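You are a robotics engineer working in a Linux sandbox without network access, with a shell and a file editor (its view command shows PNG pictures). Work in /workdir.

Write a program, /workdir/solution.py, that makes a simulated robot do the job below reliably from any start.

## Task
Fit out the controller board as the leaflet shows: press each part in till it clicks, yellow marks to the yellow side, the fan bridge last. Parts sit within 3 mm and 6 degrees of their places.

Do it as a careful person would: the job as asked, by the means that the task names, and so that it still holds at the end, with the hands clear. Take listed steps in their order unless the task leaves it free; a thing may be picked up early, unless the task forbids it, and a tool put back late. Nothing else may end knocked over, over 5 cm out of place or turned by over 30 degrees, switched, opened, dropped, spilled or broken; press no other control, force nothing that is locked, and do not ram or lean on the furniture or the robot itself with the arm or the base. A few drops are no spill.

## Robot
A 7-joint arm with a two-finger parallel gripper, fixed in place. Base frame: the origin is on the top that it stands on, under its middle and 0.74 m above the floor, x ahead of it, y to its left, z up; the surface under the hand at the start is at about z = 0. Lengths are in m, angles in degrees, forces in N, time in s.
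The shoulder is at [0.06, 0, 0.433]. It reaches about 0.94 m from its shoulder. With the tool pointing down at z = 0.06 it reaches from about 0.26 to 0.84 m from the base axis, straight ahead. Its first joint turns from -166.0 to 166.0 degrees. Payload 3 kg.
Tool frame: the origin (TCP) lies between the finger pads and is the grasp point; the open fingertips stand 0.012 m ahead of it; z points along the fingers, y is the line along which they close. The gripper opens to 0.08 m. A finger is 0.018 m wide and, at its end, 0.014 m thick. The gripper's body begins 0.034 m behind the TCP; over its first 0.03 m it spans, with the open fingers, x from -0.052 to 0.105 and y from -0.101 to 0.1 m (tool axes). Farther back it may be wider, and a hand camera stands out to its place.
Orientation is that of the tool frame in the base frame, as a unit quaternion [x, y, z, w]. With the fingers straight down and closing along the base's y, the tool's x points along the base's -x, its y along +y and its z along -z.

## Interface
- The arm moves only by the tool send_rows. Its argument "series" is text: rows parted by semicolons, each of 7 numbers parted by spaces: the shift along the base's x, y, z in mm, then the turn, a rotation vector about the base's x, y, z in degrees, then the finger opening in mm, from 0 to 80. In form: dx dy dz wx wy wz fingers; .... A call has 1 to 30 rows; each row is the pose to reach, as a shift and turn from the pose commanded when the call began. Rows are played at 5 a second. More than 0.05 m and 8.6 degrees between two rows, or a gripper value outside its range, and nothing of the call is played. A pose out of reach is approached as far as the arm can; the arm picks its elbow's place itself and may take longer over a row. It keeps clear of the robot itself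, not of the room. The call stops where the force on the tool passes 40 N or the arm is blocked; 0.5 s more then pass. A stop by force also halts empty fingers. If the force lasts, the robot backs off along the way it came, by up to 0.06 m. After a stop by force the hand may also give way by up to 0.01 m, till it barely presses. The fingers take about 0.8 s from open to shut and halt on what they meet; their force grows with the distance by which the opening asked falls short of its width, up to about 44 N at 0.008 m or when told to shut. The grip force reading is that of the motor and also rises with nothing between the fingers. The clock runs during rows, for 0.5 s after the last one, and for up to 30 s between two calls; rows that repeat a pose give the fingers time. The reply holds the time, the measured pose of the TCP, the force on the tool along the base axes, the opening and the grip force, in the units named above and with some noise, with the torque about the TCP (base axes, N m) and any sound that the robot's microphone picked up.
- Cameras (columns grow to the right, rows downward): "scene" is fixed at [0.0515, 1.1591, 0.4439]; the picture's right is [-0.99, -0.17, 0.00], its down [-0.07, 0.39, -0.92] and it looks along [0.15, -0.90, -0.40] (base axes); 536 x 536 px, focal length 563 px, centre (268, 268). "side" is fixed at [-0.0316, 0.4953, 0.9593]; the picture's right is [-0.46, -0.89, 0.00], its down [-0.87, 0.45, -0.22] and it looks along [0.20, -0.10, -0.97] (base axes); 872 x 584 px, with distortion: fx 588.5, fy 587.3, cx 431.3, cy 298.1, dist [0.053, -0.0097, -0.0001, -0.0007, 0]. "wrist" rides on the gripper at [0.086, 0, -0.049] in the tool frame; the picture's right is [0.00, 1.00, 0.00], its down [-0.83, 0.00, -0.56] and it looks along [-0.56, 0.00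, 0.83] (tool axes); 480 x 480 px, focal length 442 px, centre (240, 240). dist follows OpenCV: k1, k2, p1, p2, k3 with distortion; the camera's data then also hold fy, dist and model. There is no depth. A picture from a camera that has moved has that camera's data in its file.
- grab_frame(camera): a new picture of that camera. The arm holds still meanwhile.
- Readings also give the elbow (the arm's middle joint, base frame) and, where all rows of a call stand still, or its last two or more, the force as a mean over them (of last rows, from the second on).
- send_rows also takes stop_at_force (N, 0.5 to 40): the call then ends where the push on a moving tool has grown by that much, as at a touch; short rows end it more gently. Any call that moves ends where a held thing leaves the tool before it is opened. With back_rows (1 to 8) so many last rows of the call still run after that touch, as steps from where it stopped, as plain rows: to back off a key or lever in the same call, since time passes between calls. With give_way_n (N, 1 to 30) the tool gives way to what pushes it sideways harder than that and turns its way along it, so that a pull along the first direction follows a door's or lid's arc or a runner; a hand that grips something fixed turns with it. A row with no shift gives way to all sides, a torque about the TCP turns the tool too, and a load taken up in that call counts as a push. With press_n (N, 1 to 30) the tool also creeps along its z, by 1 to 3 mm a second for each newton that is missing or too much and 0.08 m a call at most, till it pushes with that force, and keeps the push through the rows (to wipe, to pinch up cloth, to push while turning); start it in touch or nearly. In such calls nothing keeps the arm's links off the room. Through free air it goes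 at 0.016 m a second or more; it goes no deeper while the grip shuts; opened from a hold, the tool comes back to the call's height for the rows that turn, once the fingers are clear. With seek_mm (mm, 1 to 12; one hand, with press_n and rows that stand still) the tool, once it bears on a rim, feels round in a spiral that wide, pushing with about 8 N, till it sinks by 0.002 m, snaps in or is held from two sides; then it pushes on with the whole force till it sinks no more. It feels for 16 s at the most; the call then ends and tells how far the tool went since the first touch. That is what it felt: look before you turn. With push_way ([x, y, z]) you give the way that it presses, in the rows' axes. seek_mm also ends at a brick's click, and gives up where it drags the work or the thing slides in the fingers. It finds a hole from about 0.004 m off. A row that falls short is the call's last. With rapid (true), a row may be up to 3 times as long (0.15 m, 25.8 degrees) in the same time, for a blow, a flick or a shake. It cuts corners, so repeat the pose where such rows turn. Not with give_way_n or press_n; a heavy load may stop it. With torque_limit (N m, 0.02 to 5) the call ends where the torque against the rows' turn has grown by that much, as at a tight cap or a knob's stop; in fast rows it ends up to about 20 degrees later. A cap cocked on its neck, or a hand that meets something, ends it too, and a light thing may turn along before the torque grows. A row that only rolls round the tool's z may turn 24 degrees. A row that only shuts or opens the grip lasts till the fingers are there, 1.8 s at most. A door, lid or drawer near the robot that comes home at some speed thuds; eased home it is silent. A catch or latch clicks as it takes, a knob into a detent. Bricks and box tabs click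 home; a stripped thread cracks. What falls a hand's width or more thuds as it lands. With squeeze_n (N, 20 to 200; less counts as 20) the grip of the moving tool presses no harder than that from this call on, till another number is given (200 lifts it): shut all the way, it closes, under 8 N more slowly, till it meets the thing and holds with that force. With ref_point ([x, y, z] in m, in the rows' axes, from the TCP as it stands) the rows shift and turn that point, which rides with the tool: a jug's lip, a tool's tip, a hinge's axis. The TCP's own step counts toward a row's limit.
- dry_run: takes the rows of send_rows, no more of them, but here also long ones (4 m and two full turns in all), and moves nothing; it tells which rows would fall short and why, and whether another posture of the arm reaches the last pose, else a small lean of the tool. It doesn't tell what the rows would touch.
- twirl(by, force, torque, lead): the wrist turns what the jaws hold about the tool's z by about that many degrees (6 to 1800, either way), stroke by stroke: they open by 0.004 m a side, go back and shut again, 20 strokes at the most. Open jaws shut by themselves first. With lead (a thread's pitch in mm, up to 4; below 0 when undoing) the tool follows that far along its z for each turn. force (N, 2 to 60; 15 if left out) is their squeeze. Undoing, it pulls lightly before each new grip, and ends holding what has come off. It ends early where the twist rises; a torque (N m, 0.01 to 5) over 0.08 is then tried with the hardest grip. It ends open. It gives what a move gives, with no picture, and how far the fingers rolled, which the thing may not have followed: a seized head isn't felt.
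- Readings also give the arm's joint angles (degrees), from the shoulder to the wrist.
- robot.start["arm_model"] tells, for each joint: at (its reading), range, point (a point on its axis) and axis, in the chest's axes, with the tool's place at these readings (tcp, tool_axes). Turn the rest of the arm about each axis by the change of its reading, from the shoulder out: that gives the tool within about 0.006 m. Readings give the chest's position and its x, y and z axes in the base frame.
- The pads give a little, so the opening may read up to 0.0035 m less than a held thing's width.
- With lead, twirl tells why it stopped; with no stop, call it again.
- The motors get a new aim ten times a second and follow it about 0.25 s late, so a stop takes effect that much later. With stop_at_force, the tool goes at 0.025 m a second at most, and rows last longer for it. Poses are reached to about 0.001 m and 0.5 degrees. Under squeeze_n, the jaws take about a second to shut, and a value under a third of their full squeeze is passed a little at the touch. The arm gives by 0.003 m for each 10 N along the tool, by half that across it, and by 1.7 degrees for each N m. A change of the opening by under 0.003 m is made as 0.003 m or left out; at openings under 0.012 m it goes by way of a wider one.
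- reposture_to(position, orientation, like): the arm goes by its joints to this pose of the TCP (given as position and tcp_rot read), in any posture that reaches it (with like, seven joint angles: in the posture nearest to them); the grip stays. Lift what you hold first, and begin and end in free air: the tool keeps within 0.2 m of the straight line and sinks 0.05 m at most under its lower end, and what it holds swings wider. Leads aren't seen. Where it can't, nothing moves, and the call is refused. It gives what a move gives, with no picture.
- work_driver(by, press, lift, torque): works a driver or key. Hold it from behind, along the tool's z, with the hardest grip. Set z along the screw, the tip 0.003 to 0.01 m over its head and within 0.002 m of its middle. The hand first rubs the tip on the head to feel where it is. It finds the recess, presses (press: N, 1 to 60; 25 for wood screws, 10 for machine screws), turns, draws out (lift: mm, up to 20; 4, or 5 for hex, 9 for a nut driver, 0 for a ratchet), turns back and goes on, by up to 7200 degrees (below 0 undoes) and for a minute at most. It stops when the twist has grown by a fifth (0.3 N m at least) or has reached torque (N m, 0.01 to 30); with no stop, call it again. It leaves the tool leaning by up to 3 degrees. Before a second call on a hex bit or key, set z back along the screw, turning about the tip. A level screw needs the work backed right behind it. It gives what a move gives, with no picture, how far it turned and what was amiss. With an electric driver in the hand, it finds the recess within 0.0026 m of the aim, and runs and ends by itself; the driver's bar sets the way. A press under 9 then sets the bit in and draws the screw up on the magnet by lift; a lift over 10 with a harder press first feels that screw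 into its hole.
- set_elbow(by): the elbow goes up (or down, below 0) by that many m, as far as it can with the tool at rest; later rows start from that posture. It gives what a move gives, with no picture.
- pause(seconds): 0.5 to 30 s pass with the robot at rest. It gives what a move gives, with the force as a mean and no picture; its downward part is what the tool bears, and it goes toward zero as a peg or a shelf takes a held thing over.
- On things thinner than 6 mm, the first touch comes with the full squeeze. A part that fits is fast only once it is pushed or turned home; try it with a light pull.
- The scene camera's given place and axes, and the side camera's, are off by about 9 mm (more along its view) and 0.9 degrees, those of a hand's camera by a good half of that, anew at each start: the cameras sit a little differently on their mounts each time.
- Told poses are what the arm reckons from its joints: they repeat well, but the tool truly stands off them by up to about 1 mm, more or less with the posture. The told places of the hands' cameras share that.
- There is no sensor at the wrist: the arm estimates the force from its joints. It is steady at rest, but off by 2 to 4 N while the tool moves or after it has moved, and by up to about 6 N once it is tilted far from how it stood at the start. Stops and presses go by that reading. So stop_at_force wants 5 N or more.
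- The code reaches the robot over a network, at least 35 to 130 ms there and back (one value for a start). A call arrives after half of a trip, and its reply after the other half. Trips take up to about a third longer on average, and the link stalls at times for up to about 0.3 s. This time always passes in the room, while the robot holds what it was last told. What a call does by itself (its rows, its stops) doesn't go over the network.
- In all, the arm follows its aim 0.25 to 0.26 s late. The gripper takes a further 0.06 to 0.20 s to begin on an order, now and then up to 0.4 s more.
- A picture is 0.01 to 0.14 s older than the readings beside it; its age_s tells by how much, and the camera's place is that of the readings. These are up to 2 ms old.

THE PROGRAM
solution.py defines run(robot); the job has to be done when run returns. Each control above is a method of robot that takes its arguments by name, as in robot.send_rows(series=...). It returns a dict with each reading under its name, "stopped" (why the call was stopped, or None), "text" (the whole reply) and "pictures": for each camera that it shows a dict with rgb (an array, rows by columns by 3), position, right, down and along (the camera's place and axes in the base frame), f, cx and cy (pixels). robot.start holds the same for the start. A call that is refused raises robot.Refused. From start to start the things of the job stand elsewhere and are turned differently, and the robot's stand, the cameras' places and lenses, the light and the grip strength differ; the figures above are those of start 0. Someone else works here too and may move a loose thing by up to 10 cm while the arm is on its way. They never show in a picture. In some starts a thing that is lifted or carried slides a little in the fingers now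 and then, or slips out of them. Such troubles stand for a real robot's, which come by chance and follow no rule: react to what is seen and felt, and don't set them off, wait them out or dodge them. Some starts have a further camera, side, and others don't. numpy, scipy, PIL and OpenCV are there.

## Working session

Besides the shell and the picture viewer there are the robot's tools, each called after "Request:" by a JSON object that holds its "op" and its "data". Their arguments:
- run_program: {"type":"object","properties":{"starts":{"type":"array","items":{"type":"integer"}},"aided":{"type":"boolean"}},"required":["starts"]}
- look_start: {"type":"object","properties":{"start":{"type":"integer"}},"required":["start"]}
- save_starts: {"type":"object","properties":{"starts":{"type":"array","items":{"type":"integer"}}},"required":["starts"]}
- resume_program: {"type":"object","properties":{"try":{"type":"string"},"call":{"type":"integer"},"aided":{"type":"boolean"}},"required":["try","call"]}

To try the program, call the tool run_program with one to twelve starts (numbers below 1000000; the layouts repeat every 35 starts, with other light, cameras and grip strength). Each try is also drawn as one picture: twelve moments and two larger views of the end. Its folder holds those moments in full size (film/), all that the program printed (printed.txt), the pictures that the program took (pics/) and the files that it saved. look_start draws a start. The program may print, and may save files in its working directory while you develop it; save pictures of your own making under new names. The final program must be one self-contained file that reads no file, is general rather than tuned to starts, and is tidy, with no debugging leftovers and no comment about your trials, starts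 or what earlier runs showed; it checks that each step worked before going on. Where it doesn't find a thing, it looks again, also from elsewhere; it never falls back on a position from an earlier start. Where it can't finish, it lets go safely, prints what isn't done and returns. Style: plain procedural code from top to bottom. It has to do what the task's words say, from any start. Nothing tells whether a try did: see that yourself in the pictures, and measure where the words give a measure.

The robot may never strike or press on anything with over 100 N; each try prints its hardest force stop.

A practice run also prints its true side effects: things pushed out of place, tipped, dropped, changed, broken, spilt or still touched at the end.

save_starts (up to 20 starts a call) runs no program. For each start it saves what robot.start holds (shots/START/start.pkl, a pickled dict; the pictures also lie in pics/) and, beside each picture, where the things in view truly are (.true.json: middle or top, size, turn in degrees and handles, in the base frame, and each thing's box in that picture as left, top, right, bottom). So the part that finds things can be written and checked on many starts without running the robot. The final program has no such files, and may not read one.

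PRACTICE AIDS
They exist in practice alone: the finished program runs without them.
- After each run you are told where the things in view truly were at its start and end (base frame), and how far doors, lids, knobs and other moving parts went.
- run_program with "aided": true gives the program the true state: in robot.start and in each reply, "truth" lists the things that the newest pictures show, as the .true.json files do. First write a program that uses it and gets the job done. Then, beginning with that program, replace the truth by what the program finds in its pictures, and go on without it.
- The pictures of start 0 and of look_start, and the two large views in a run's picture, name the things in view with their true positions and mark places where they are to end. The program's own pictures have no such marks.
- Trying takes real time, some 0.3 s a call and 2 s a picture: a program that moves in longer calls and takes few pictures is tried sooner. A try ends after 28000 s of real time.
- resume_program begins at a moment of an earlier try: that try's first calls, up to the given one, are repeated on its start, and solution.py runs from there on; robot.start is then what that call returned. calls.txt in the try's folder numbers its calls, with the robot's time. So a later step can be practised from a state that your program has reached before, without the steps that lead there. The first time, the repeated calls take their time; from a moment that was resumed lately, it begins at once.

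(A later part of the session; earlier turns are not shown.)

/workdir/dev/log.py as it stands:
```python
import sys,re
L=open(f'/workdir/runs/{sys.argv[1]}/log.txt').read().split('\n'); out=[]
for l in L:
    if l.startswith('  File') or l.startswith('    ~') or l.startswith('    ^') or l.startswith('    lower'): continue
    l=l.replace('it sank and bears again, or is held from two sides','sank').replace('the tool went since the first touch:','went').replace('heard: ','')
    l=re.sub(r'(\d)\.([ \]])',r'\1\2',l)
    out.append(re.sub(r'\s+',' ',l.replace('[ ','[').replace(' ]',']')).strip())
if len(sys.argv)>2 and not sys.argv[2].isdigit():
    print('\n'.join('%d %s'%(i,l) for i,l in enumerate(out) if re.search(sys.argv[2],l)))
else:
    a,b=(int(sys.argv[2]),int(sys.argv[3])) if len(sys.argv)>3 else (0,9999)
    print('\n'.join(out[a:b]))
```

Request:
{"op": "run_program", "data": {"starts": [77,73,42,38,64,112,41,45,47,51,61,67], "aided": true}}

```text
start 77: the program ran to its end; ended at 1202 s after 737 calls; force stops 0; side effects: none; picture: runs/040_start77/film.png
truly, at the start (base frame, m): blue stepper driver middle [0.405, -0.463, 0.019], turned -139.0 degrees; blue stepper driver middle [0.359, -0.433, 0.019], turned -96.0 degrees; blue stepper driver middle [0.286, -0.286, 0.008], turned 120.0 degrees; red stepper driver middle [0.399, -0.562, 0.019], turned -107.0 degrees; red blade fuse middle [0.34, -0.544, 0.025], turned 135.0 degrees; blue blade fuse middle [0.171, -0.504, 0.015], turned 138.0 degrees; grey relay middle [0.085, -0.29, 0.03], turned 135.0 degrees; silver radio module middle [-0.027, -0.284, 0.02], turned -26.0 degrees; green terminal plug middle [-0.031, -0.222, 0.019], turned 158.0 degrees; green terminal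 plug middle [0.044, -0.325, 0.019], turned -94.0 degrees; purple memory stick middle [0.03, -0.193, 0.031], turned 135.0 degrees; orange fan bridge middle [0.263, -0.593, 0.03], turned 135.0 degrees; controller board middle [0.198, -0.396, 0.029], turned 135.0 degrees; controller kit board middle [0.191, -0.403, 0.011], turned 135.0 degrees
truly, at the end (base frame, m): blue stepper driver middle [0.162, -0.405, 0.04], turned 135.0 degrees; blue stepper driver middle [0.19, -0.434, 0.04], turned 135.0 degrees; blue stepper driver middle [0.218, -0.462, 0.04], turned 135.0 degrees; red stepper driver middle [0.134, -0.377, 0.04], turned 135.0 degrees; red blade fuse middle [0.254, -0.441, 0.038], turned 135.0 degrees; blue blade fuse middle [0.224, -0.411, 0.038], turned -45.0 degrees; grey relay middle [0.193, -0.377, 0.043], turned -45.0 degrees; silver radio module middle [0.158, -0.342, 0.037], turned 135.0 degrees; green terminal plug middle [0.279, -0.412, 0.038], turned 135.0 degrees; green terminal plug middle [0.248, -0.381, 0.038], turned 134.0 degrees; purple memory stick middle [0.196, -0.326, 0.044], turned 135.0 degrees; orange fan bridge middle [0.176, -0.419, 0.054], turned 135.0 degrees; controller board middle [0.199, -0.397, 0.029], turned 135.0 degrees; controller kit board middle [0.191, -0.403, 0.011], turned 135.0 degrees; leaflet middle [0.001, -0.589, 0.133], turned 146.0 degrees
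All parts are fitted.

start 73: the program ran to its end; ended at 1165 s after 717 calls; force stops 0; side effects: none; picture: runs/040_start73/film.png
truly, at the start (base frame, m): blue stepper driver middle [0.559, 0.371, 0.014], turned 21.0 degrees; blue stepper driver middle [0.532, 0.362, 0.01], turned -164.0 degrees; blue stepper driver middle [0.716, 0.388, 0.014], turned -135.0 degrees; red stepper driver middle [0.431, 0.257, 0.01], turned -162.0 degrees; red blade fuse middle [0.608, 0.243, 0.015], turned -57.0 degrees; blue blade fuse middle [0.644, 0.262, 0.015], turned -97.0 degrees; grey relay middle [0.382, 0.025, 0.03], turned 36.0 degrees; silver radio module middle [0.319, -0.057, 0.02], turned -73.0 degrees; green terminal plug middle [0.403, -0.001, 0.019], turned 77.0 degrees; green terminal plug middle [0.315, 0.053, 0.026], turned -135.0 degrees; purple memory stick middle [0.299, -0.005, 0.031], turned -135.0 degrees; orange fan bridge middle [0.699, 0.227, 0.03], turned -135.0 degrees; controller board middle [0.502, 0.163, 0.029], turned -135.0 degrees; controller kit board middle [0.509, 0.155, 0.011], turned -135.0 degrees; leaflet middle [0.735, -0.027, 0.133], turned -128.0 degrees
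truly, at the end (base frame, m): blue stepper driver middle [0.568, 0.183, 0.04], turned -135.0 degrees; blue stepper driver middle [0.54, 0.155, 0.04], turned -135.0 degrees; blue stepper driver middle [0.511, 0.126, 0.04], turned -135.0 degrees; red stepper driver middle [0.483, 0.098, 0.04], turned -135.0 degrees; red blade fuse middle [0.547, 0.218, 0.038], turned -135.0 degrees; blue blade fuse middle [0.517, 0.189, 0.038], turned -135.0 degrees; grey relay middle [0.483, 0.157, 0.043], turned 45.0 degrees; silver radio module middle [0.448, 0.122, 0.037], turned -135.0 degrees; green terminal plug middle [0.519, 0.244, 0.038], turned -135.0 degrees; green terminal plug middle [0.487, 0.213, 0.038], turned -135.0 degrees; purple memory stick middle [0.432, 0.16, 0.044], turned -134.0 degrees; orange fan bridge middle [0.525, 0.14, 0.054], turned 45.0 degrees; controller board middle [0.503, 0.163, 0.029], turned -135.0 degrees; controller kit board middle [0.51, 0.156, 0.011], turned -135.0 degrees; leaflet middle [0.735, -0.027, 0.133], turned -128.0 degrees
All parts are fitted.

start 42: the program ran to its end; ended at 1295 s after 768 calls; force stops 1, the hardest at 40 N; side effects: none; picture: runs/040_start42/film.png
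truly, at the start (base frame, m): blue stepper driver middle [0.405, -0.463, 0.019], turned -139.0 degrees; blue stepper driver middle [0.359, -0.433, 0.019], turned -96.0 degrees; blue stepper driver middle [0.286, -0.286, 0.008], turned 120.0 degrees; red stepper driver middle [0.399, -0.562, 0.019], turned -107.0 degrees; red blade fuse middle [0.34, -0.544, 0.025], turned 135.0 degrees; blue blade fuse middle [0.171, -0.504, 0.015], turned 138.0 degrees; grey relay middle [0.085, -0.29, 0.03], turned 135.0 degrees; silver radio module middle [-0.027, -0.284, 0.02], turned -26.0 degrees; green terminal plug middle [-0.031, -0.222, 0.019], turned 158.0 degrees; green terminal plug middle [0.044, -0.325, 0.019], turned -94.0 degrees; purple memory stick middle [0.03, -0.193, 0.031], turned 135.0 degrees; orange fan bridge middle [0.263, -0.593, 0.03], turned 135.0 degrees; controller board middle [0.198, -0.396, 0.029], turned 135.0 degrees; controller kit board middle [0.191, -0.403, 0.011], turned 135.0 degrees
truly, at the end (base frame, m): blue stepper driver middle [0.19, -0.434, 0.04], turned 135.0 degrees; blue stepper driver middle [0.162, -0.405, 0.04], turned 135.0 degrees; blue stepper driver middle [0.218, -0.462, 0.04], turned 135.0 degrees; red stepper driver middle [0.133, -0.377, 0.04], turned 135.0 degrees; red blade fuse middle [0.254, -0.441, 0.038], turned 135.0 degrees; blue blade fuse middle [0.224, -0.411, 0.038], turned 135.0 degrees; grey relay middle [0.193, -0.377, 0.043], turned -45.0 degrees; silver radio module middle [0.157, -0.342, 0.037], turned 135.0 degrees; green terminal plug middle [0.279, -0.413, 0.038], turned 135.0 degrees; green terminal plug middle [0.248, -0.381, 0.038], turned 135.0 degrees; purple memory stick middle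 [0.196, -0.326, 0.044], turned 136.0 degrees; orange fan bridge middle [0.176, -0.419, 0.054], turned -45.0 degrees; controller board middle [0.198, -0.397, 0.029], turned 135.0 degrees; controller kit board middle [0.191, -0.403, 0.011], turned 135.0 degrees; leaflet middle [0.001, -0.589, 0.133], turned 146.0 degrees; blue cloth middle [0.496, -0.727, 0.023], its own corners [[0.567, -0.69, 0.001], [0.482, -0.615, 0.007], [0.466, -0.806, 0.001], [0.55, -0.76, 0.018]], 21% lying open
All parts are fitted.

start 38: the program ran to its end; ended at 1160 s after 702 calls; force stops 0; side effects: none; picture: runs/040_start38/film.png
truly, at the start (base frame, m): blue stepper driver middle [0.559, 0.371, 0.014], turned 21.0 degrees; blue stepper driver middle [0.532, 0.362, 0.01], turned -164.0 degrees; blue stepper driver middle [0.716, 0.388, 0.014], turned -135.0 degrees; red stepper driver middle [0.431, 0.257, 0.01], turned -162.0 degrees; red blade fuse middle [0.608, 0.243, 0.015], turned -57.0 degrees; blue blade fuse middle [0.644, 0.262, 0.015], turned -97.0 degrees; grey relay middle [0.382, 0.025, 0.03], turned 36.0 degrees; silver radio module middle [0.319, -0.057, 0.02], turned -73.0 degrees; green terminal plug middle [0.403, -0.001, 0.019], turned 77.0 degrees; green terminal plug middle [0.315, 0.053, 0.026], turned -135.0 degrees; purple memory stick middle [0.299, -0.005, 0.031], turned -135.0 degrees; orange fan bridge middle [0.699, 0.227, 0.03], turned -135.0 degrees; leaflet middle [0.735, -0.027, 0.133], turned -128.0 degrees; controller board middle [0.502, 0.163, 0.029], turned -135.0 degrees; controller kit board middle [0.509, 0.155, 0.011], turned -135.0 degrees
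truly, at the end (base frame, m): blue stepper driver middle [0.511, 0.126, 0.04], turned -135.0 degrees; blue stepper driver middle [0.54, 0.154, 0.04], turned -135.0 degrees; blue stepper driver middle [0.568, 0.182, 0.04], turned -135.0 degrees; red stepper driver middle [0.483, 0.098, 0.04], turned -135.0 degrees; red blade fuse middle [0.547, 0.218, 0.038], turned -135.0 degrees; blue blade fuse middle [0.517, 0.188, 0.038], turned -135.0 degrees; grey relay middle [0.483, 0.157, 0.043], turned 45.0 degrees; silver radio module middle [0.448, 0.122, 0.037], turned -136.0 degrees; green terminal plug middle [0.488, 0.212, 0.038], turned -135.0 degrees; green terminal plug middle [0.519, 0.243, 0.038], turned -135.0 degrees; purple memory stick middle [0.432, 0.16, 0.044], turned -136.0 degrees; orange fan bridge middle [0.526, 0.14, 0.054], turned 45.0 degrees; controller board middle [0.503, 0.163, 0.029], turned -135.0 degrees; controller kit board middle [0.51, 0.156, 0.011], turned -135.0 degrees; leaflet middle [0.735, -0.027, 0.133], turned -128.0 degrees; blue cloth middle [0.833, 0.46, 0.023], its own corners [[0.796, 0.531, 0.001], [0.721, 0.446, 0.007], [0.912, 0.43, 0.001], [0.866, 0.515, 0.018]], 21% lying open
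All parts are fitted.

start 64: the program ran to its end; ended at 1421 s after 860 calls; force stops 1, the hardest at 40 N; side effects: none; picture: runs/040_start64/film.png
truly, at the start (base frame, m): blue stepper driver middle [0.408, -0.516, 0.019], turned 172.0 degrees; blue stepper driver middle [0.46, -0.643, 0.019], turned 16.0 degrees; blue stepper driver middle [0.262, -0.285, 0.019], turned -130.0 degrees; red stepper driver middle [0.407, -0.362, 0.011], turned -46.0 degrees; red blade fuse middle [0.394, -0.589, 0.015], turned 64.0 degrees; blue blade fuse middle [0.25, -0.534, 0.015], turned -69.0 degrees; grey relay middle [0.094, -0.292, 0.02], turned 115.0 degrees; silver radio module middle [0.037, -0.229, 0.008], turned -89.0 degrees; green terminal plug middle [0.103, -0.353, 0.019], turned 78.0 degrees; green terminal plug middle [0.211, -0.311, 0.019], turned -158.0 degrees; purple memory stick middle [0.137, -0.228, 0.031], turned 135.0 degrees; orange fan bridge middle [0.318, -0.679, 0.016], turned 138.0 degrees; leaflet middle [0.145, -0.676, 0.133], turned 128.0 degrees; controller board middle [0.304, -0.431, 0.029], turned 135.0 degrees; controller kit board middle [0.297, -0.438, 0.011], turned 135.0 degrees
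truly, at the end (base frame, m): blue stepper driver middle [0.296, -0.469, 0.04], turned 135.0 degrees; blue stepper driver middle [0.268, -0.441, 0.04], turned 135.0 degrees; blue stepper driver middle [0.325, -0.497, 0.04], turned 135.0 degrees; red stepper driver middle [0.24, -0.412, 0.04], turned 135.0 degrees; red blade fuse middle [0.36, -0.476, 0.038], turned -45.0 degrees; blue blade fuse middle [0.331, -0.447, 0.038], turned -45.0 degrees; grey relay middle [0.299, -0.412, 0.043], turned 135.0 degrees; silver radio module middle [0.264, -0.377, 0.037], turned 135.0 degrees; green terminal plug middle [0.386, -0.448, 0.038], turned 135.0 degrees; green terminal plug middle [0.355, -0.417, 0.038], turned 135.0 degrees; purple memory stick middle [0.302, -0.362, 0.044], turned 135.0 degrees; orange fan bridge middle [0.282, -0.455, 0.054], turned -45.0 degrees; controller board middle [0.305, -0.432, 0.029], turned 135.0 degrees; controller kit board middle [0.297, -0.439, 0.011], turned 135.0 degrees; leaflet middle [0.145, -0.676, 0.133], turned 128.0 degrees; blue cloth middle [0.602, -0.762, 0.023], its own corners [[0.673, -0.725, 0.001], [0.588, -0.65, 0.007], [0.572, -0.841, 0.001], [0.656, -0.795, 0.018]], 21% lying open
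All parts are fitted.

start 112: the program ran to its end; ended at 1234 s after 761 calls; force stops 1, the hardest at 40 N; side effects: none; picture: runs/040_start112/film.png
truly, at the start (base frame, m): blue stepper driver middle [0.405, -0.463, 0.019], turned -139.0 degrees; blue stepper driver middle [0.359, -0.433, 0.019], turned -96.0 degrees; blue stepper driver middle [0.286, -0.286, 0.008], turned 120.0 degrees; red stepper driver middle [0.399, -0.562, 0.019], turned -107.0 degrees; red blade fuse middle [0.34, -0.544, 0.025], turned 135.0 degrees; blue blade fuse middle [0.171, -0.504, 0.015], turned 138.0 degrees; grey relay middle [0.085, -0.29, 0.03], turned 135.0 degrees; silver radio module middle [-0.027, -0.284, 0.02], turned -26.0 degrees; green terminal plug middle [-0.031, -0.222, 0.019], turned 158.0 degrees; green terminal plug middle [0.044, -0.325, 0.019], turned -94.0 degrees; purple memory stick middle [0.03, -0.193, 0.031], turned 135.0 degrees; orange fan bridge middle [0.263, -0.593, 0.03], turned 135.0 degrees; leaflet middle [0.001, -0.589, 0.133], turned 146.0 degrees; controller board middle [0.198, -0.396, 0.029], turned 135.0 degrees; controller kit board middle [0.191, -0.403, 0.011], turned 135.0 degrees
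truly, at the end (base frame, m): blue stepper driver middle [0.162, -0.405, 0.04], turned 135.0 degrees; blue stepper driver middle [0.19, -0.433, 0.04], turned 135.0 degrees; blue stepper driver middle [0.219, -0.462, 0.04], turned 135.0 degrees; red stepper driver middle [0.134, -0.377, 0.04], turned 135.0 degrees; red blade fuse middle [0.254, -0.44, 0.038], turned 135.0 degrees; blue blade fuse middle [0.224, -0.411, 0.038], turned -45.0 degrees; grey relay middle [0.193, -0.377, 0.043], turned 135.0 degrees; silver radio module middle [0.158, -0.341, 0.037], turned 135.0 degrees; green terminal plug middle [0.248, -0.381, 0.038], turned 135.0 degrees; green terminal plug middle [0.279, -0.412, 0.038], turned 135.0 degrees; purple memory stick middle [0.196, -0.326, 0.044], turned 134.0 degrees; orange fan bridge middle [0.176, -0.419, 0.054], turned -45.0 degrees; controller board middle [0.199, -0.397, 0.029], turned 135.0 degrees; controller kit board middle [0.191, -0.403, 0.011], turned 135.0 degrees; leaflet middle [0.001, -0.589, 0.133], turned 146.0 degrees; blue cloth middle [0.496, -0.727, 0.023], its own corners [[0.567, -0.69, 0.001], [0.482, -0.615, 0.007], [0.466, -0.806, 0.001], [0.55, -0.76, 0.018]], 21% lying open
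All parts are fitted.

start 41: the program ran to its end; ended at 1028 s after 653 calls; force stops 0; side effects: none; picture: runs/040_start41/film.png
truly, at the start (base frame, m): blue stepper driver middle [0.72, 0.009, 0.019], turned -62.0 degrees; blue stepper driver middle [0.476, 0.031, 0.008], turned 167.0 degrees; blue stepper driver middle [0.702, -0.058, 0.019], turned 169.0 degrees; red stepper driver middle [0.858, -0.003, 0.008], turned 148.0 degrees; red blade fuse middle [0.725, -0.095, 0.025], turned -180.0 degrees; blue blade fuse middle [0.699, -0.117, 0.015], turned 179.0 degrees; grey relay middle [0.365, -0.095, 0.03], turned -180.0 degrees; silver radio module middle [0.32, -0.147, 0.02], turned -125.0 degrees; green terminal plug middle [0.255, -0.127, 0.019], turned 114.0 degrees; green terminal plug middle [0.272, -0.038, 0.019], turned 146.0 degrees; purple memory stick middle [0.258, -0.065, 0.031], turned -180.0 degrees; orange fan bridge middle [0.705, -0.184, 0.03], turned 180.0 degrees
truly, at the end (base frame, m): blue stepper driver middle [0.501, -0.122, 0.04], turned 180.0 degrees; blue stepper driver middle [0.581, -0.122, 0.04], turned 180.0 degrees; blue stepper driver middle [0.541, -0.122, 0.04], turned 180.0 degrees; red stepper driver middle [0.461, -0.122, 0.04], turned 180.0 degrees; red blade fuse middle [0.591, -0.082, 0.038], turned 180.0 degrees; blue blade fuse middle [0.549, -0.082, 0.038], turned 0.0 degrees; grey relay middle [0.503, -0.08, 0.043], turned 180.0 degrees; silver radio module middle [0.453, -0.08, 0.037], turned 180.0 degrees; green terminal plug middle [0.545, -0.044, 0.038], turned -180.0 degrees; green terminal plug middle [0.589, -0.044, 0.038], turned -180.0 degrees; purple memory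 stick middle [0.469, -0.042, 0.044], turned 180.0 degrees; orange fan bridge middle [0.521, -0.122, 0.054], turned 180.0 degrees; controller board middle [0.521, -0.09, 0.029], turned 180.0 degrees; controller kit board middle [0.52, -0.1, 0.011], turned 180.0 degrees; leaflet middle [0.464, -0.372, 0.133], turned 169.0 degrees
All parts are fitted.

start 45: the program ran to its end; ended at 1300 s after 815 calls; force stops 0; side effects: none; picture: runs/040_start45/film.png
truly, at the start (base frame, m): blue stepper driver middle [0.45, 0.412, 0.008], turned -48.0 degrees; blue stepper driver middle [0.577, 0.506, 0.019], turned -110.0 degrees; blue stepper driver middle [0.545, 0.476, 0.019], turned -95.0 degrees; red stepper driver middle [0.347, 0.337, 0.008], turned -96.0 degrees; red blade fuse middle [0.579, 0.18, 0.003], turned 173.0 degrees; blue blade fuse middle [0.618, 0.343, 0.015], turned -146.0 degrees; grey relay middle [0.309, 0.144, 0.02], turned -100.0 degrees; silver radio module middle [0.376, 0.045, 0.02], turned -160.0 degrees; green terminal plug middle [0.306, -0.015, 0.019], turned -81.0 degrees; green terminal plug middle [0.317, 0.037, 0.019], turned 155.0 degrees; purple memory stick middle [0.228, 0.066, 0.031], turned -135.0 degrees; orange fan bridge middle [0.629, 0.298, 0.03], turned -135.0 degrees; controller board middle [0.431, 0.233, 0.029], turned -135.0 degrees; controller kit board middle [0.438, 0.226, 0.011], turned -135.0 degrees; leaflet middle [0.606, -0.01, 0.133], turned -141.0 degrees
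truly, at the end (base frame, m): blue stepper driver middle [0.497, 0.254, 0.04], turned -135.0 degrees; blue stepper driver middle [0.469, 0.226, 0.04], turned -135.0 degrees; blue stepper driver middle [0.441, 0.197, 0.04], turned -135.0 degrees; red stepper driver middle [0.412, 0.169, 0.04], turned -135.0 degrees; red blade fuse middle [0.476, 0.289, 0.038], turned -135.0 degrees; blue blade fuse middle [0.446, 0.26, 0.038], turned -135.0 degrees; grey relay middle [0.412, 0.228, 0.043], turned -135.0 degrees; silver radio module middle [0.377, 0.193, 0.037], turned -135.0 degrees; green terminal plug middle [0.448, 0.315, 0.038], turned -135.0 degrees; green terminal plug middle [0.417, 0.284, 0.038], turned -135.0 degrees; purple memory stick middle [0.361, 0.231, 0.044], turned -135.0 degrees; orange fan bridge middle [0.455, 0.211, 0.054], turned 45.0 degrees; controller board middle [0.432, 0.234, 0.029], turned -135.0 degrees; controller kit board middle [0.439, 0.226, 0.011], turned -135.0 degrees; leaflet middle [0.606, -0.01, 0.133], turned -141.0 degrees; blue cloth middle [0.763, 0.531, 0.023], its own corners [[0.725, 0.602, 0.001], [0.651, 0.517, 0.007], [0.841, 0.5, 0.001], [0.795, 0.585, 0.018]], 21% lying open
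All parts are fitted.

start 47: the program ran to its end; ended at 1533 s after 926 calls; force stops 0; side effects: none; picture: runs/040_start47/film.png
truly, at the start (base frame, m): blue stepper driver middle [0.63, 0.443, 0.019], turned 56.0 degrees; blue stepper driver middle [0.449, 0.497, 0.007], turned 36.0 degrees; blue stepper driver middle [0.62, 0.551, 0.011], turned 129.0 degrees; red stepper driver middle [0.474, 0.513, 0.011], turned -106.0 degrees; red blade fuse middle [0.512, 0.198, 0.003], turned 165.0 degrees; blue blade fuse middle [0.552, 0.27, 0.015], turned -95.0 degrees; grey relay middle [0.265, 0.186, 0.02], turned 132.0 degrees; silver radio module middle [0.347, 0.093, 0.02], turned -44.0 degrees; green terminal plug middle [0.28, 0.075, 0.019], turned -165.0 degrees; green terminal plug middle [0.374, 0.131, 0.019], turned 54.0 degrees; purple memory stick middle [0.228, 0.136, 0.031], turned -135.0 degrees; orange fan bridge middle [0.629, 0.368, 0.03], turned -135.0 degrees; controller board middle [0.431, 0.304, 0.029], turned -135.0 degrees; controller kit board middle [0.438, 0.297, 0.011], turned -135.0 degrees; leaflet middle [0.698, 0.151, 0.133], turned -131.0 degrees
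truly, at the end (base frame, m): blue stepper driver middle [0.469, 0.297, 0.04], turned -135.0 degrees; blue stepper driver middle [0.497, 0.325, 0.04], turned -135.0 degrees; blue stepper driver middle [0.44, 0.268, 0.04], turned -135.0 degrees; red stepper driver middle [0.412, 0.24, 0.04], turned -135.0 degrees; red blade fuse middle [0.476, 0.36, 0.038], turned -136.0 degrees; blue blade fuse middle [0.446, 0.331, 0.038], turned 45.0 degrees; grey relay middle [0.412, 0.3, 0.043], turned -136.0 degrees; silver radio module middle [0.377, 0.264, 0.037], turned -135.0 degrees; green terminal plug middle [0.416, 0.355, 0.038], turned -135.0 degrees; green terminal plug middle [0.448, 0.386, 0.038], turned -135.0 degrees; purple memory stick middle [0.361, 0.302, 0.044], turned -135.0 degrees; orange fan bridge middle [0.454, 0.282, 0.054], turned 45.0 degrees; controller board middle [0.432, 0.305, 0.029], turned -135.0 degrees; controller kit board middle [0.439, 0.297, 0.011], turned -135.0 degrees; leaflet middle [0.698, 0.151, 0.133], turned -131.0 degrees
All parts are fitted.

start 51: the program ran to its end; ended at 1324 s after 808 calls; force stops 0; side effects: none; picture: runs/040_start51/film.png
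truly, at the start (base frame, m): blue stepper driver middle [0.601, 0.551, 0.019], turned 132.0 degrees; blue stepper driver middle [0.424, 0.488, 0.008], turned -133.0 degrees; blue stepper driver middle [0.501, 0.506, 0.019], turned 178.0 degrees; red stepper driver middle [0.351, 0.427, 0.008], turned 136.0 degrees; red blade fuse middle [0.51, 0.245, 0.015], turned -176.0 degrees; blue blade fuse middle [0.628, 0.301, 0.003], turned -50.0 degrees; grey relay middle [0.318, 0.143, 0.02], turned 148.0 degrees; silver radio module middle [0.243, 0.042, 0.008], turned -167.0 degrees; green terminal plug middle [0.21, 0.162, 0.019], turned -136.0 degrees; green terminal plug middle [0.385, 0.11, 0.019], turned 65.0 degrees; purple memory stick middle [0.228, 0.136, 0.031], turned -135.0 degrees; orange fan bridge middle [0.629, 0.368, 0.03], turned -135.0 degrees; controller board middle [0.431, 0.304, 0.029], turned -135.0 degrees; controller kit board middle [0.438, 0.297, 0.011], turned -135.0 degrees; leaflet middle [0.653, 0.086, 0.133], turned -140.0 degrees
truly, at the end (base frame, m): blue stepper driver middle [0.469, 0.296, 0.04], turned -135.0 degrees; blue stepper driver middle [0.497, 0.325, 0.04], turned -135.0 degrees; blue stepper driver middle [0.441, 0.268, 0.04], turned -135.0 degrees; red stepper driver middle [0.412, 0.24, 0.04], turned -135.0 degrees; red blade fuse middle [0.476, 0.36, 0.038], turned 45.0 degrees; blue blade fuse middle [0.447, 0.33, 0.038], turned 45.0 degrees; grey relay middle [0.412, 0.299, 0.043], turned -135.0 degrees; silver radio module middle [0.377, 0.264, 0.037], turned -135.0 degrees; green terminal plug middle [0.448, 0.386, 0.038], turned -135.0 degrees; green terminal plug middle [0.417, 0.354, 0.038], turned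 -135.0 degrees; purple memory stick middle [0.362, 0.302, 0.044], turned -135.0 degrees; orange fan bridge middle [0.455, 0.282, 0.054], turned 45.0 degrees; controller board middle [0.432, 0.305, 0.029], turned -135.0 degrees; controller kit board middle [0.439, 0.297, 0.011], turned -135.0 degrees; leaflet middle [0.653, 0.086, 0.133], turned -140.0 degrees; blue cloth middle [0.763, 0.601, 0.023], its own corners [[0.725, 0.672, 0.001], [0.651, 0.588, 0.007], [0.841, 0.571, 0.001], [0.795, 0.656, 0.018]], 21% lying open
All parts are fitted.

start 61: the program ran to its end; ended at 1287 s after 812 calls; force stops 0; side effects: none; picture: runs/040_start61/film.png
truly, at the start (base frame, m): blue stepper driver middle [0.712, 0.347, 0.019], turned -48.0 degrees; blue stepper driver middle [0.706, 0.442, 0.008], turned 85.0 degrees; blue stepper driver middle [0.577, 0.331, 0.019], turned 85.0 degrees; red stepper driver middle [0.595, 0.454, 0.019], turned -69.0 degrees; red blade fuse middle [0.57, 0.28, 0.015], turned 57.0 degrees; blue blade fuse middle [0.615, 0.295, 0.015], turned -140.0 degrees; grey relay middle [0.367, 0.002, 0.02], turned -156.0 degrees; silver radio module middle [0.311, 0.09, 0.02], turned -78.0 degrees; green terminal plug middle [0.303, -0.012, 0.019], turned -172.0 degrees; green terminal plug middle [0.25, 0.057, 0.019], turned -66.0 degrees; purple memory stick middle [0.264, 0.03, 0.031], turned -135.0 degrees; orange fan bridge middle [0.683, 0.229, 0.016], turned -137.0 degrees; controller board middle [0.467, 0.198, 0.029], turned -135.0 degrees; controller kit board middle [0.474, 0.191, 0.011], turned -135.0 degrees; leaflet middle [0.623, -0.058, 0.133], turned -137.0 degrees
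truly, at the end (base frame, m): blue stepper driver middle [0.504, 0.19, 0.04], turned -135.0 degrees; blue stepper driver middle [0.533, 0.218, 0.04], turned -135.0 degrees; blue stepper driver middle [0.476, 0.162, 0.04], turned -135.0 degrees; red stepper driver middle [0.448, 0.133, 0.04], turned -135.0 degrees; red blade fuse middle [0.512, 0.254, 0.038], turned -135.0 degrees; blue blade fuse middle [0.482, 0.224, 0.038], turned -135.0 degrees; grey relay middle [0.448, 0.193, 0.043], turned 44.0 degrees; silver radio module middle [0.413, 0.158, 0.037], turned -135.0 degrees; green terminal plug middle [0.452, 0.248, 0.038], turned -135.0 degrees; green terminal plug middle [0.483, 0.279, 0.038], turned -135.0 degrees; purple memory stick middle [0.397, 0.196, 0.044], turned -135.0 degrees; orange fan bridge middle [0.49, 0.176, 0.054], turned -135.0 degrees; controller board middle [0.468, 0.198, 0.029], turned -135.0 degrees; controller kit board middle [0.474, 0.191, 0.011], turned -135.0 degrees; leaflet middle [0.623, -0.058, 0.133], turned -137.0 degrees; blue cloth middle [0.798, 0.495, 0.023], its own corners [[0.761, 0.566, 0.001], [0.686, 0.482, 0.007], [0.877, 0.465, 0.001], [0.831, 0.55, 0.018]], 21% lying open
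All parts are fitted.

start 67: the program ran to its end; ended at 1395 s after 835 calls; force stops 0; side effects: none; picture: runs/040_start67/film.png
truly, at the start (base frame, m): blue stepper driver middle [0.091, 0.558, 0.019], turned -7.0 degrees; blue stepper driver middle [0.237, 0.799, 0.019], turned 113.0 degrees; blue stepper driver middle [0.096, 0.747, 0.019], turned 52.0 degrees; red stepper driver middle [0.099, 0.67, 0.019], turned 65.0 degrees; red blade fuse middle [0.331, 0.593, 0.003], turned -178.0 degrees; blue blade fuse middle [0.208, 0.699, 0.015], turned -55.0 degrees; grey relay middle [0.315, 0.369, 0.018], turned 119.0 degrees; silver radio module middle [0.271, 0.265, 0.02], turned -80.0 degrees; green terminal plug middle [0.231, 0.267, 0.019], turned 132.0 degrees; green terminal plug middle [0.23, 0.332, 0.019], turned -61.0 degrees; purple memory stick middle [0.165, 0.258, 0.031], turned -90.0 degrees; orange fan bridge middle [0.284, 0.705, 0.03], turned -90.0 degrees; leaflet middle [0.494, 0.547, 0.133], turned -95.0 degrees; controller board middle [0.19, 0.52, 0.029], turned -90.0 degrees; controller kit board middle [0.2, 0.52, 0.011], turned -90.0 degrees
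truly, at the end (base frame, m): blue stepper driver middle [0.222, 0.501, 0.04], turned -90.0 degrees; blue stepper driver middle [0.222, 0.581, 0.04], turned -90.0 degrees; blue stepper driver middle [0.222, 0.541, 0.04], turned -90.0 degrees; red stepper driver middle [0.222, 0.461, 0.04], turned -90.0 degrees; red blade fuse middle [0.182, 0.591, 0.038], turned -90.0 degrees; blue blade fuse middle [0.182, 0.55, 0.038], turned -90.0 degrees; grey relay middle [0.18, 0.503, 0.043], turned 90.0 degrees; silver radio module middle [0.18, 0.453, 0.037], turned -90.0 degrees; green terminal plug middle [0.144, 0.589, 0.038], turned -90.0 degrees; green terminal plug middle [0.144, 0.545, 0.038], turned -90.0 degrees; purple memory stick middle [0.142, 0.469, 0.044], turned -90.0 degrees; orange fan bridge middle [0.222, 0.521, 0.054], turned -90.0 degrees; controller board middle [0.19, 0.521, 0.029], turned -90.0 degrees; controller kit board middle [0.2, 0.52, 0.011], turned -90.0 degrees; leaflet middle [0.494, 0.547, 0.133], turned -95.0 degrees; blue cloth middle [0.213, 0.965, 0.023], its own corners [[0.137, 0.988, 0.001], [0.144, 0.876, 0.007], [0.291, 0.999, 0.001], [0.198, 1.026, 0.018]], 21% lying open
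All parts are fitted.
```

```bash
cd /workdir; export OMP_NUM_THREADS=1 OPENBLAS_NUM_THREADS=1; python dev/odd.py 040 | cut -c1-200
```

```text
== 040_start112
 bdr:u bdr:S bdr:l bdr:u bdr:S bdr:u bdr:S rdr:l rdr:u rdr:S rfu:S 
    100 > in row 1: the force on the tool passed its limit at 40 N (the readings are from af [1 1 
 bfu:l bfu:sl bfu:S ra:S 
    147 ! look around [p68 t64]
 re:S mst:S pl:l pl:u 
    182 check [2.8, -0.1, -6.6, 0.0] [p85 t81]
 pl:u 
    188 refused it found no way there; nothing moved [-118 34 -1 147 71 39 -182] [-110 25 0 150 95 50 6] [-34 -283 47] [ 33 -367 110]
 pl:S pl:u 
    206 refused it found no way there; nothing moved [-114 16 -5 150 55 66 12] [-88 13 0 144 -8 55 -186] [ 21 -314 178] [ 56 -340 177]
 pl:S fbr:S
== 040_start38
 bdr:u bdr:S bdr:u 
    41 grip 0.0 of 10.6 r
    42 ! no grip [0.3 -0.5 -0.3] [p22 t23]
 bdr:u bdr:S 
    57 > in row 2: the held thing left the tool [2 2 -1]
    72 ! no route [p46 t50]
    73 ! overview [p48 t50]
 bdr:u bdr:S rdr:u rdr:S rfu:l rfu:sl rfu:S bfu:l bfu:sl bfu:S ra:S re:S mst:S pl:S pl:u 
    208 refused it found no way there; nothing moved [ 3 16 1 139 10 55 -171] [-18 23 0 136 36 73 15] [439 48 181] [414 -8 180]
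 pl:S fbr:S
== 040_start41
 bdr:u bdr:S bdr:u bdr:S bdr:u bdr:S rdr:u rdr:S rfu:S bfu:l bfu:sl bfu:S ra:S re:S mst:S pl:u 
    161 refused it found no way there; nothing moved [13 24 -1 156 -43 54 -0] [-28 23 -0 146 2 45 -180] [277 -33 112] [335 -143 108]
 pl:S pl:u pl:S fbr:S
== 040_start42
 bdr:u bdr:S bdr:u bdr:S 
    45 > in row 2: the held thing left the tool [0 0 1]
 bdr:l bdr:u bdr:S rdr:l rdr:u rdr:S rfu:S bfu:l bfu:sl bfu:S 
    126 > in row 10: the force on the tool passed its limit at 40 N (the readings are from a went 
 ra:S 
    147 ! no plan for relay (155.0 4.7 21.6) tilt 0 in the way relay [p68 t68]
 re:u 
    152 check [-0.0, 3.7, -1.2, 0.0] [p71 t72]
 re:u re:S mst:S pl:l pl:u pl:S pl:u pl:S fbr:S
== 040_start45
 bdr:l bdr:u bdr:S bdr:u bdr:S bdr:u bdr:S rdr:u rdr:S rfu:l rfu:sl rfu:S bfu:sl 
    129 ! replan slot w18 o0 c14.0 pick -42 place -42 at (-255.0 -1.4 21.8) tilt 0 [p59 t55]
 bfu:S ra:S 
    146 check [3.6, -3.9, 4.0, 180.0] [p67 t63]
 ra:S re:l re:u re:S mst:S pl:l pl:u 
    205 refused it found no way there; nothing moved [-13 6 0 168 89 57 6] [ 14 7 -0 155 51 40 -152] [330 70 177] [384 130 180]
 pl:S pl:u pl:S fbr:S
== 040_start47
 bdr:l 
    17 grip 20.0 of 25.9 
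 bdr:u bdr:S bdr:u bdr:S bdr:l bdr:l bdr:u bdr:S rdr:l rdr:u rdr:S rfu:l rfu:sl rfu:S bfu:l bfu:sl bfu:S ra:S re:u re:S 
    177 > thing left the tool [-1 -0 0]
    178 ! dropped [p84 t88]
 re:u re:S 
    189 > thing left the tool [-0 -1 0]
    190 ! dropped [p91 t95]
 re:l re:u 
    200 refused it found no way there; nothing moved [-8 33 1 151 85 56 -5] [ 9 27 0 150 65 34 -175] [348 86 77] [362 90 78]
 re:S mst:S pl:u pl:S pl:u pl:S fbr:S
== 040_start51
 bdr:u bdr:S bdr:l bdr:u bdr:S bdr:u bdr:S 
    69 > thing left the tool [-0 0 0]
    70 ! posture [39 40 -0 118 0 22 1] [44 51 -1 96 1 33 98] [p36 t33]
    71 ! dropped [p36 t33]
 bdr:S rdr:u rdr:S rfu:l rfu:sl rfu:S bfu:l bfu:sl bfu:S ra:S re:u 
    166 refused it found no way there; nothing moved [ 34 18 -2 156 -19 26 -188] [65 57 -0 87 -60 81 -34] [327 156 112] [459 472 122]
 re:S mst:S pl:l pl:u 
    202 refused it found no way there; nothing moved [-21 26 0 158 71 55 -5] [ 21 19 0 155 72 34 -170] [301 30 106] [337 149 110]
 pl:S pl:l pl:u 
    225 refused it found no way there; nothing moved [-16 26 0 158 76 56 -5] [ 17 19 0 155 84 33 -170] [308 55 106] [352 131 110]
 pl:S fbr:S
== 040_start61
 bdr:u bdr:S bdr:l bdr:u bdr:S bdr:l bdr:u 
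    65 refused it found no way there; nothing moved [55 51 -1 98 -63 67 -33] [ 7 27 -0 135 5 56 -178] [517 393 106] [412 51 118]
 bdr:S rdr:u rdr:S rfu:l rfu:sl rfu:S bfu:l bfu:sl bfu:S ra:S 
    158 ! no plan for relay (-244.5 128.7 15.0) tilt 66 in the way fan bridge [p73 t73]
 re:u 
    161 check [3.5, -3.4, 0.5, 0.0] [p76 t75]
    162 ! look around [p78 t76]
 re:u re:S mst:S pl:l pl:u pl:S pl:u pl:S fbr:S
== 040_start64
 bdr:l bdr:u 
    23 refused it found no way there; nothing moved [-106 39 -1 131 39 66 7] [-105 24 0 154 88 38 -178] [ 51 -331 76] [ 37 -304 87]
 bdr:S bdr:l bdr:u 
    47 refused it found no way there; nothing moved [-109 39 1 132 37 65 8] [-92 33 2 145 72 37 -176] [ 50 -331 78] [120 -327 55]
 bdr:S bdr:l bdr:u bdr:S rdr:S 
    97 ! look around [p48 t41]
 rfu:l rfu:sl rfu:S bfu:l bfu:sl bfu:S ra:S 
    164 > in row 2: the held thing left the tool [-0 -2 1]
 re:u re:S mst:S pl:u pl:S pl:l 
    220 > in row 1: the force on the tool passed its limit at 40 N (the readings are from af [-2 -
    221 grip 22.7 of 20.6 
    223 ! wedged -13.4 [-0.2, -1.8, -0.3] [p100 t96]
 pl:u 
    229 refused it found no way there; nothing moved [-99 36 3 142 65 39 -175] [-99 34 0 140 47 55 6] [ 88 -343 47] [ 96 -321 79]
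 pl:S 
    245 ! no plan for fan bridge (-185.8 165.4 24.0) tilt 180 in the way relay [p110 t107]
 fbr:l fbr:S
== 040_start67
 bdr:l bdr:u bdr:S bdr:u bdr:S bdr:u bdr:S rdr:l rdr:u rdr:S rfu:l rfu:sl rfu:S bfu:l 
    124 grip 21.3 of 25.8 
    126 ! wedged -11.7 [0.3, 2.8, -0.9] [p59 t61]
    128 ! wedged -5.2 [2.4, -3.0, -1.1] [p59 t61]
 bfu:sl bfu:S ra:S 
    161 ! look around [p73 t77]
    166 ! overview [p82 t81]
 re:l re:u 
    178 refused it found no way there; nothing moved [ 31 36 5 142 60 38 -174] [29 30 0 150 89 51 -0] [290 247 47] [277 242 82]
 re:S mst:S pl:u 
    207 refused it found no way there; nothing moved [ 57 18 3 136 11 58 -170] [39 19 0 143 60 65 19] [225 349 178] [255 327 183]
 pl:S pl:l pl:u pl:S fbr:S
== 040_start73
 bdr:l bdr:u bdr:S bdr:u bdr:S 
    54 > in row 2: the held thing left the tool [0 1 -0]
 bdr:u bdr:S 
    79 ! look around [p38 t44]
 rdr:u rdr:S rfu:l rfu:sl rfu:S bfu:l bfu:sl bfu:S ra:S 
    162 ! look around [p77 t84]
 re:S mst:S pl:u pl:S pl:S fbr:S
== 040_start77
 bdr:u bdr:S bdr:l bdr:u bdr:S bdr:u bdr:S rdr:l rdr:u rdr:S rfu:S bfu:l bfu:sl bfu:S ra:S re:S mst:S pl:l pl:u 
    176 refused it found no way there; nothing moved [-114 15 -6 151 56 65 12] [-90 13 0 145 -10 55 -187] [ 25 -309 176] [ 43 -339 180]
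 pl:S pl:u pl:S fbr:S
```

```bash
cd /workdir; python dev/log.py 040_start38 52 82 | cut -c1-200; echo; python dev/log.py 040_start67 120 170 | cut -c1-200; echo; python dev/log.py 040_start42 120 160 | cut -c1-200
```

```text
grip 13.2 of 14.0 room 12.3 off [-0.1 0.3 -0.3]
in hand [0 -0.2 0.1] [0.1 -0.2 -0.1] q 0.20 [p30 t30]
board [-0.3 -0.1 0.1] [-0.1 0 0] q 0.33
> in row 10: sank went [-0.0004, -0.0005, -0.0053] | snap [-0 0 -0]
sought to [-0.2 0.9 -0.8] of 6.0 clicks 1 width 13.2
> in row 2: the held thing left the tool [2 2 -1]
> in row 7: the force on the tool changed by as much as was asked [-2 2 0]
touch at 1.0
> in row 11: the force on the tool changed by as much as was asked [-1 1 1]
pressed to 0.5 clicks 1
seen fan bridge (-185.2 94.0 21.6) tilt 0 merit 3132.0 0.28 [p32 t32]
seen radio (285.4 26.1 18.4) tilt 0 merit 429.0 0.27 [p34 t34]
holder q 0.01
seen plug (188.3 42.7 18.7) tilt 90 merit 515.0 0.28 [p36 t36]
seen relay (182.0 8.6 19.5) tilt 0 merit 88.0 0.07 UNSURE [p36 t38]
seen red driver (-11.6 -119.9 11.0) tilt 105 merit 252.0 0.23 [p38 t40]
seen red fuse (-134.6 18.6 14.4) tilt 90 merit 354.0 0.37 [p40 t42]
seen blue fuse (-171.8 32.1 14.4) tilt 90 merit 268.0 0.36 [p40 t44]
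seen plug (210.5 -54.5 22.1) tilt 0 merit 172.0 0.34 [p42 t46]
seen memory stick (262.9 -25.2 22.2) tilt 0 merit 196.0 0.22 [p46 t48]
! no route [p46 t50]
! overview [p48 t50]
holder q 0.16
rough blue driver (-202.3 -181.5 14.0) tilt 102 296
rough relay (181.1 12.4 17.5) tilt 4 241
seen blue driver (-199.9 -182.9 10.9) tilt 105 merit 274.0 0.29 [p56 t50]
plan blue driver stand w11 o21 c15.5 pick -30 place +61 at (-186.0 -87.2 20.0) tilt 14 t=395 [p56 t52]
check moved [0.3 -0.1 -0] 1.0 [312 312 218 216 154] [0.27 0.27 0.16 0.15 0.15] [p57 t52]
grip 10.6 of 10.6 room 2.5 off [-0.2 0.1 0.1]
in hand [-0.1 0.1 -0.1] [-0 -0.1 0] q 0.48 [p58 t53]

pressed to 0.4 clicks 1
seen blue fuse (-181.5 20.7 14.3) tilt 90 merit 302.0 0.37 [p58 t58]
plan blue fuse lay w26 o36 c15.2 pick -0 place +0 at (-174.0 -83.0 14.5) tilt 90 t=656 [p58 t60]
check moved [-0.2 -0.2 -0.2] 1.0 [339 339 215 212 336] [0.29 0.29 0.16 0.14 0.29] [p59 t60]
grip 21.3 of 25.8 room 2.0 off [-2.3 0.2 -0.3]
> in row 3: the force on the tool changed by as much as was asked [1 3 -1]
! wedged -11.7 [0.3, 2.8, -0.9] [p59 t61]
> in row 3: the force on the tool changed by as much as was asked [2 -1 1]
! wedged -5.2 [2.4, -3.0, -1.1] [p59 t61]
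> in row 12: the force on the tool changed by as much as was asked [1 -2 2]
seen blue fuse (-174.5 -79.0 14.3) tilt 90 merit 306.0 0.41 [p61 t61]
plan blue fuse slot w19 o29 c19.3 pick +57 place -33 at (-205.0 -61.3 21.8) tilt 0 t=718 [p61 t63]
check moved [0.4 0.3 0.1] 0.0 [523 527 401 329 312] [0.41 0.39 0.23 0.24 0.17] [p62 t63]
grip 18.1 of 19.0 room 1.1 off [0.4 0.2 -0.7]
in hand [-0 0.2 -0.1] [0 -0.1 -0.1] q 0.38 [p63 t64]
dipped at 1.0 to 0.2
seen blue fuse (-203.9 -61.3 21.6) tilt 0 merit 123.0 0.3 [p65 t65]
plan blue fuse seat w5 o15 c4.0 pick -0 place +0 at (-28.0 -8.0 34.6) tilt 0 t=755 [p65 t67]
check moved [-0 0.3 0.2] 0.0 [211 211 168 133 160] [0.26 0.26 0.22 0.17 0.23] [p66 t67]
grip 4.3 of 5.0 room 9.6 off [0.1 0.2 -0.1]
in hand [-0 0.1 -0] [-0 0 0] q 0.08 [p67 t68]
board [1 -0.5 -0] [-0.1 -0.1 0.1] q 0.31
> in row 10: sank went [0.0, -0.0007, -0.0055] | snap [1 -2 2]
sought to [0 0.1 -0.4] of 6.6 clicks 1 width 4.3
> in row 9: the force on the tool changed by as much as was asked [1 -1 2]
touch at 0.6
> in row 12: the force on the tool changed by as much as was asked [0 -2 5]
pressed to 0.4 clicks 1
seen plug (254.8 38.8 17.9) tilt 90 merit 416.0 0.26 [p69 t70]
seen radio (254.4 81.3 17.4) tilt 0 merit 493.0 0.27 [p69 t72]
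plan radio seat w20 o30 c5.0 pick +0 place +0 at (68.0 -10.0 34.6) tilt 0 t=813 [p69 t74]
check moved [-0.3 -0.3 0.2] 0.0 [630 631 429 429 400] [0.24 0.24 0.15 0.19 0.14] [p70 t74]
grip 18.7 of 19.6 room 11.7 off [0.4 0 0.6]
in hand [-0.2 0.1 -0.3] [-0 0.4 0] q 0.20 [p71 t75]
board [-0.6 0.6 0.1] [0 0.1 0] q 0.31
> in row 10: sank went [-0.0002, -0.0006, -0.0063] | snap [2 -0 0]
sought to [-0.3 -0.1 -1.4] of 6.0 clicks 1 width 18.7
> in row 9: the force on the tool changed by as much as was asked [0 -1 2]
touch at 0.3
> in row 10: the force on the tool changed by as much as was asked [1 -2 4]
pressed to 0.1 clicks 1
! look around [p73 t77]
holder q 0.04
rough relay (219.9 149.2 6.9) tilt 93 72
seen fan bridge (-185.2 93.9 21.6) tilt 0 merit 3294.0 0.31 [p80 t77]
seen memory stick (260.3 -25.5 21.2) tilt 0 merit 171.0 0.23 [p82 t79]
! overview [p82 t81]
holder q 0.05
rough relay (219.9 149.4 5.6) tilt 91 183
seen relay (219.1 148.6 7.2) tilt 90 merit 104.0 0.39 [p90 t81]

seen blue fuse (-255.4 -49.4 21.8) tilt 0 merit 140.0 0.39 [p60 t54]
plan blue fuse seat w5 o15 c3.9 pick -0 place +0 at (-28.0 -8.0 34.6) tilt 0 t=640 [p60 t56]
check moved [-0.3 -0 -0.2] 0.0 [207 214 144 130 98] [0.27 0.27 0.19 0.17 0.15] [p61 t56]
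grip 4.3 of 5.0 room 8.5 off [-0.1 0.3 0.1]
in hand [0 0.1 0] [-0 -0 0] q 0.05 [p62 t57]
board [-0 0.2 -0.2] [0 0.1 0] q 0.33
> in row 10: the force on the tool passed its limit at 40 N (the readings are from a went [-0.001, 0.001, -0.0059] | snap [1 -1 1]
sought to [0.4 -0.3 -1.1] of 6.6 clicks 1 width 4.3
> in row 9: the force on the tool changed by as much as was asked [1 1 2]
touch at 1.3
> in row 11: the force on the tool changed by as much as was asked [0 2 5]
pressed to 0.8 clicks 1
seen radio (239.4 79.9 17.7) tilt 0 merit 410.0 0.29 [p64 t59]
plan radio seat w20 o30 c6.1 pick -0 place +0 at (68.0 -10.0 34.6) tilt 0 t=690 [p64 t61]
check moved [0.5 -0.7 -0.3] 0.0 [507 510 344 316 365] [0.23 0.24 0.18 0.15 0.14] [p65 t61]
grip 18.7 of 19.6 room 11.7 off [0.5 -0.6 -0.2]
in hand [-0.3 -0.2 -0.4] [0.2 -0.7 -0.2] q 0.30 [p66 t62]
board [-0.3 -0.9 -0.2] [-0.2 0.5 -0.2] q 0.25
> in row 10: sank went [-0.0001, 0.0, -0.0049] | snap [0 0 2]
sought to [-0.1 0.2 0.5] of 6.0 clicks 1 width 18.7
> in row 7: the force on the tool changed by as much as was asked [-0 -0 1]
touch at 1.4
> in row 9: the force on the tool changed by as much as was asked [1 -2 1]
pressed to 1.1 clicks 1
holder q 0.22
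seen relay (154.9 7.0 21.6) tilt 0 merit 165.0 0.23 [p68 t64]
seen relay (155.0 4.7 21.6) tilt 0 merit 4.0 0.23 [p68 t66]
! no plan for relay (155.0 4.7 21.6) tilt 0 in the way relay [p68 t68]
holder q 0.21
seen relay (154.7 7.0 21.6) tilt 0 merit 165.0 0.23 [p70 t68]
seen relay (154.9 4.5 21.6) tilt 0 merit 4.0 0.21 [p70 t70]
plan relay stand w25 o35 c5.2 pick +21 place +21 at (210.0 82.0 19.2) tilt 0 t=791 [p70 t72]
check moved [-0 3.7 -1.2] 0.0 [-8 -24 -27 20 -38] [0.01 0 0 0.12 0.05] [p71 t72]
holder q 0.18
seen relay (155.0 6.7 21.6) tilt 0 merit 159.0 0.23 [p73 t73]
seen relay (155.1 4.4 21.6) tilt 0 merit 4.0 0.2 [p73 t75]
plan relay stand w25 o35 c5.2 pick -15 place -15 at (210.0 82.0 19.2) tilt 0 t=831 [p73 t77]
check moved [0 0 0] 0.0 [ 9 2 -0 6 -28] [0.02 0.05 0.05 0.01 0.04] [p74 t77]
holder q 0.19
seen relay (154.9 5.4 21.6) tilt 0 merit 27.0 0.19 [p76 t78]
```

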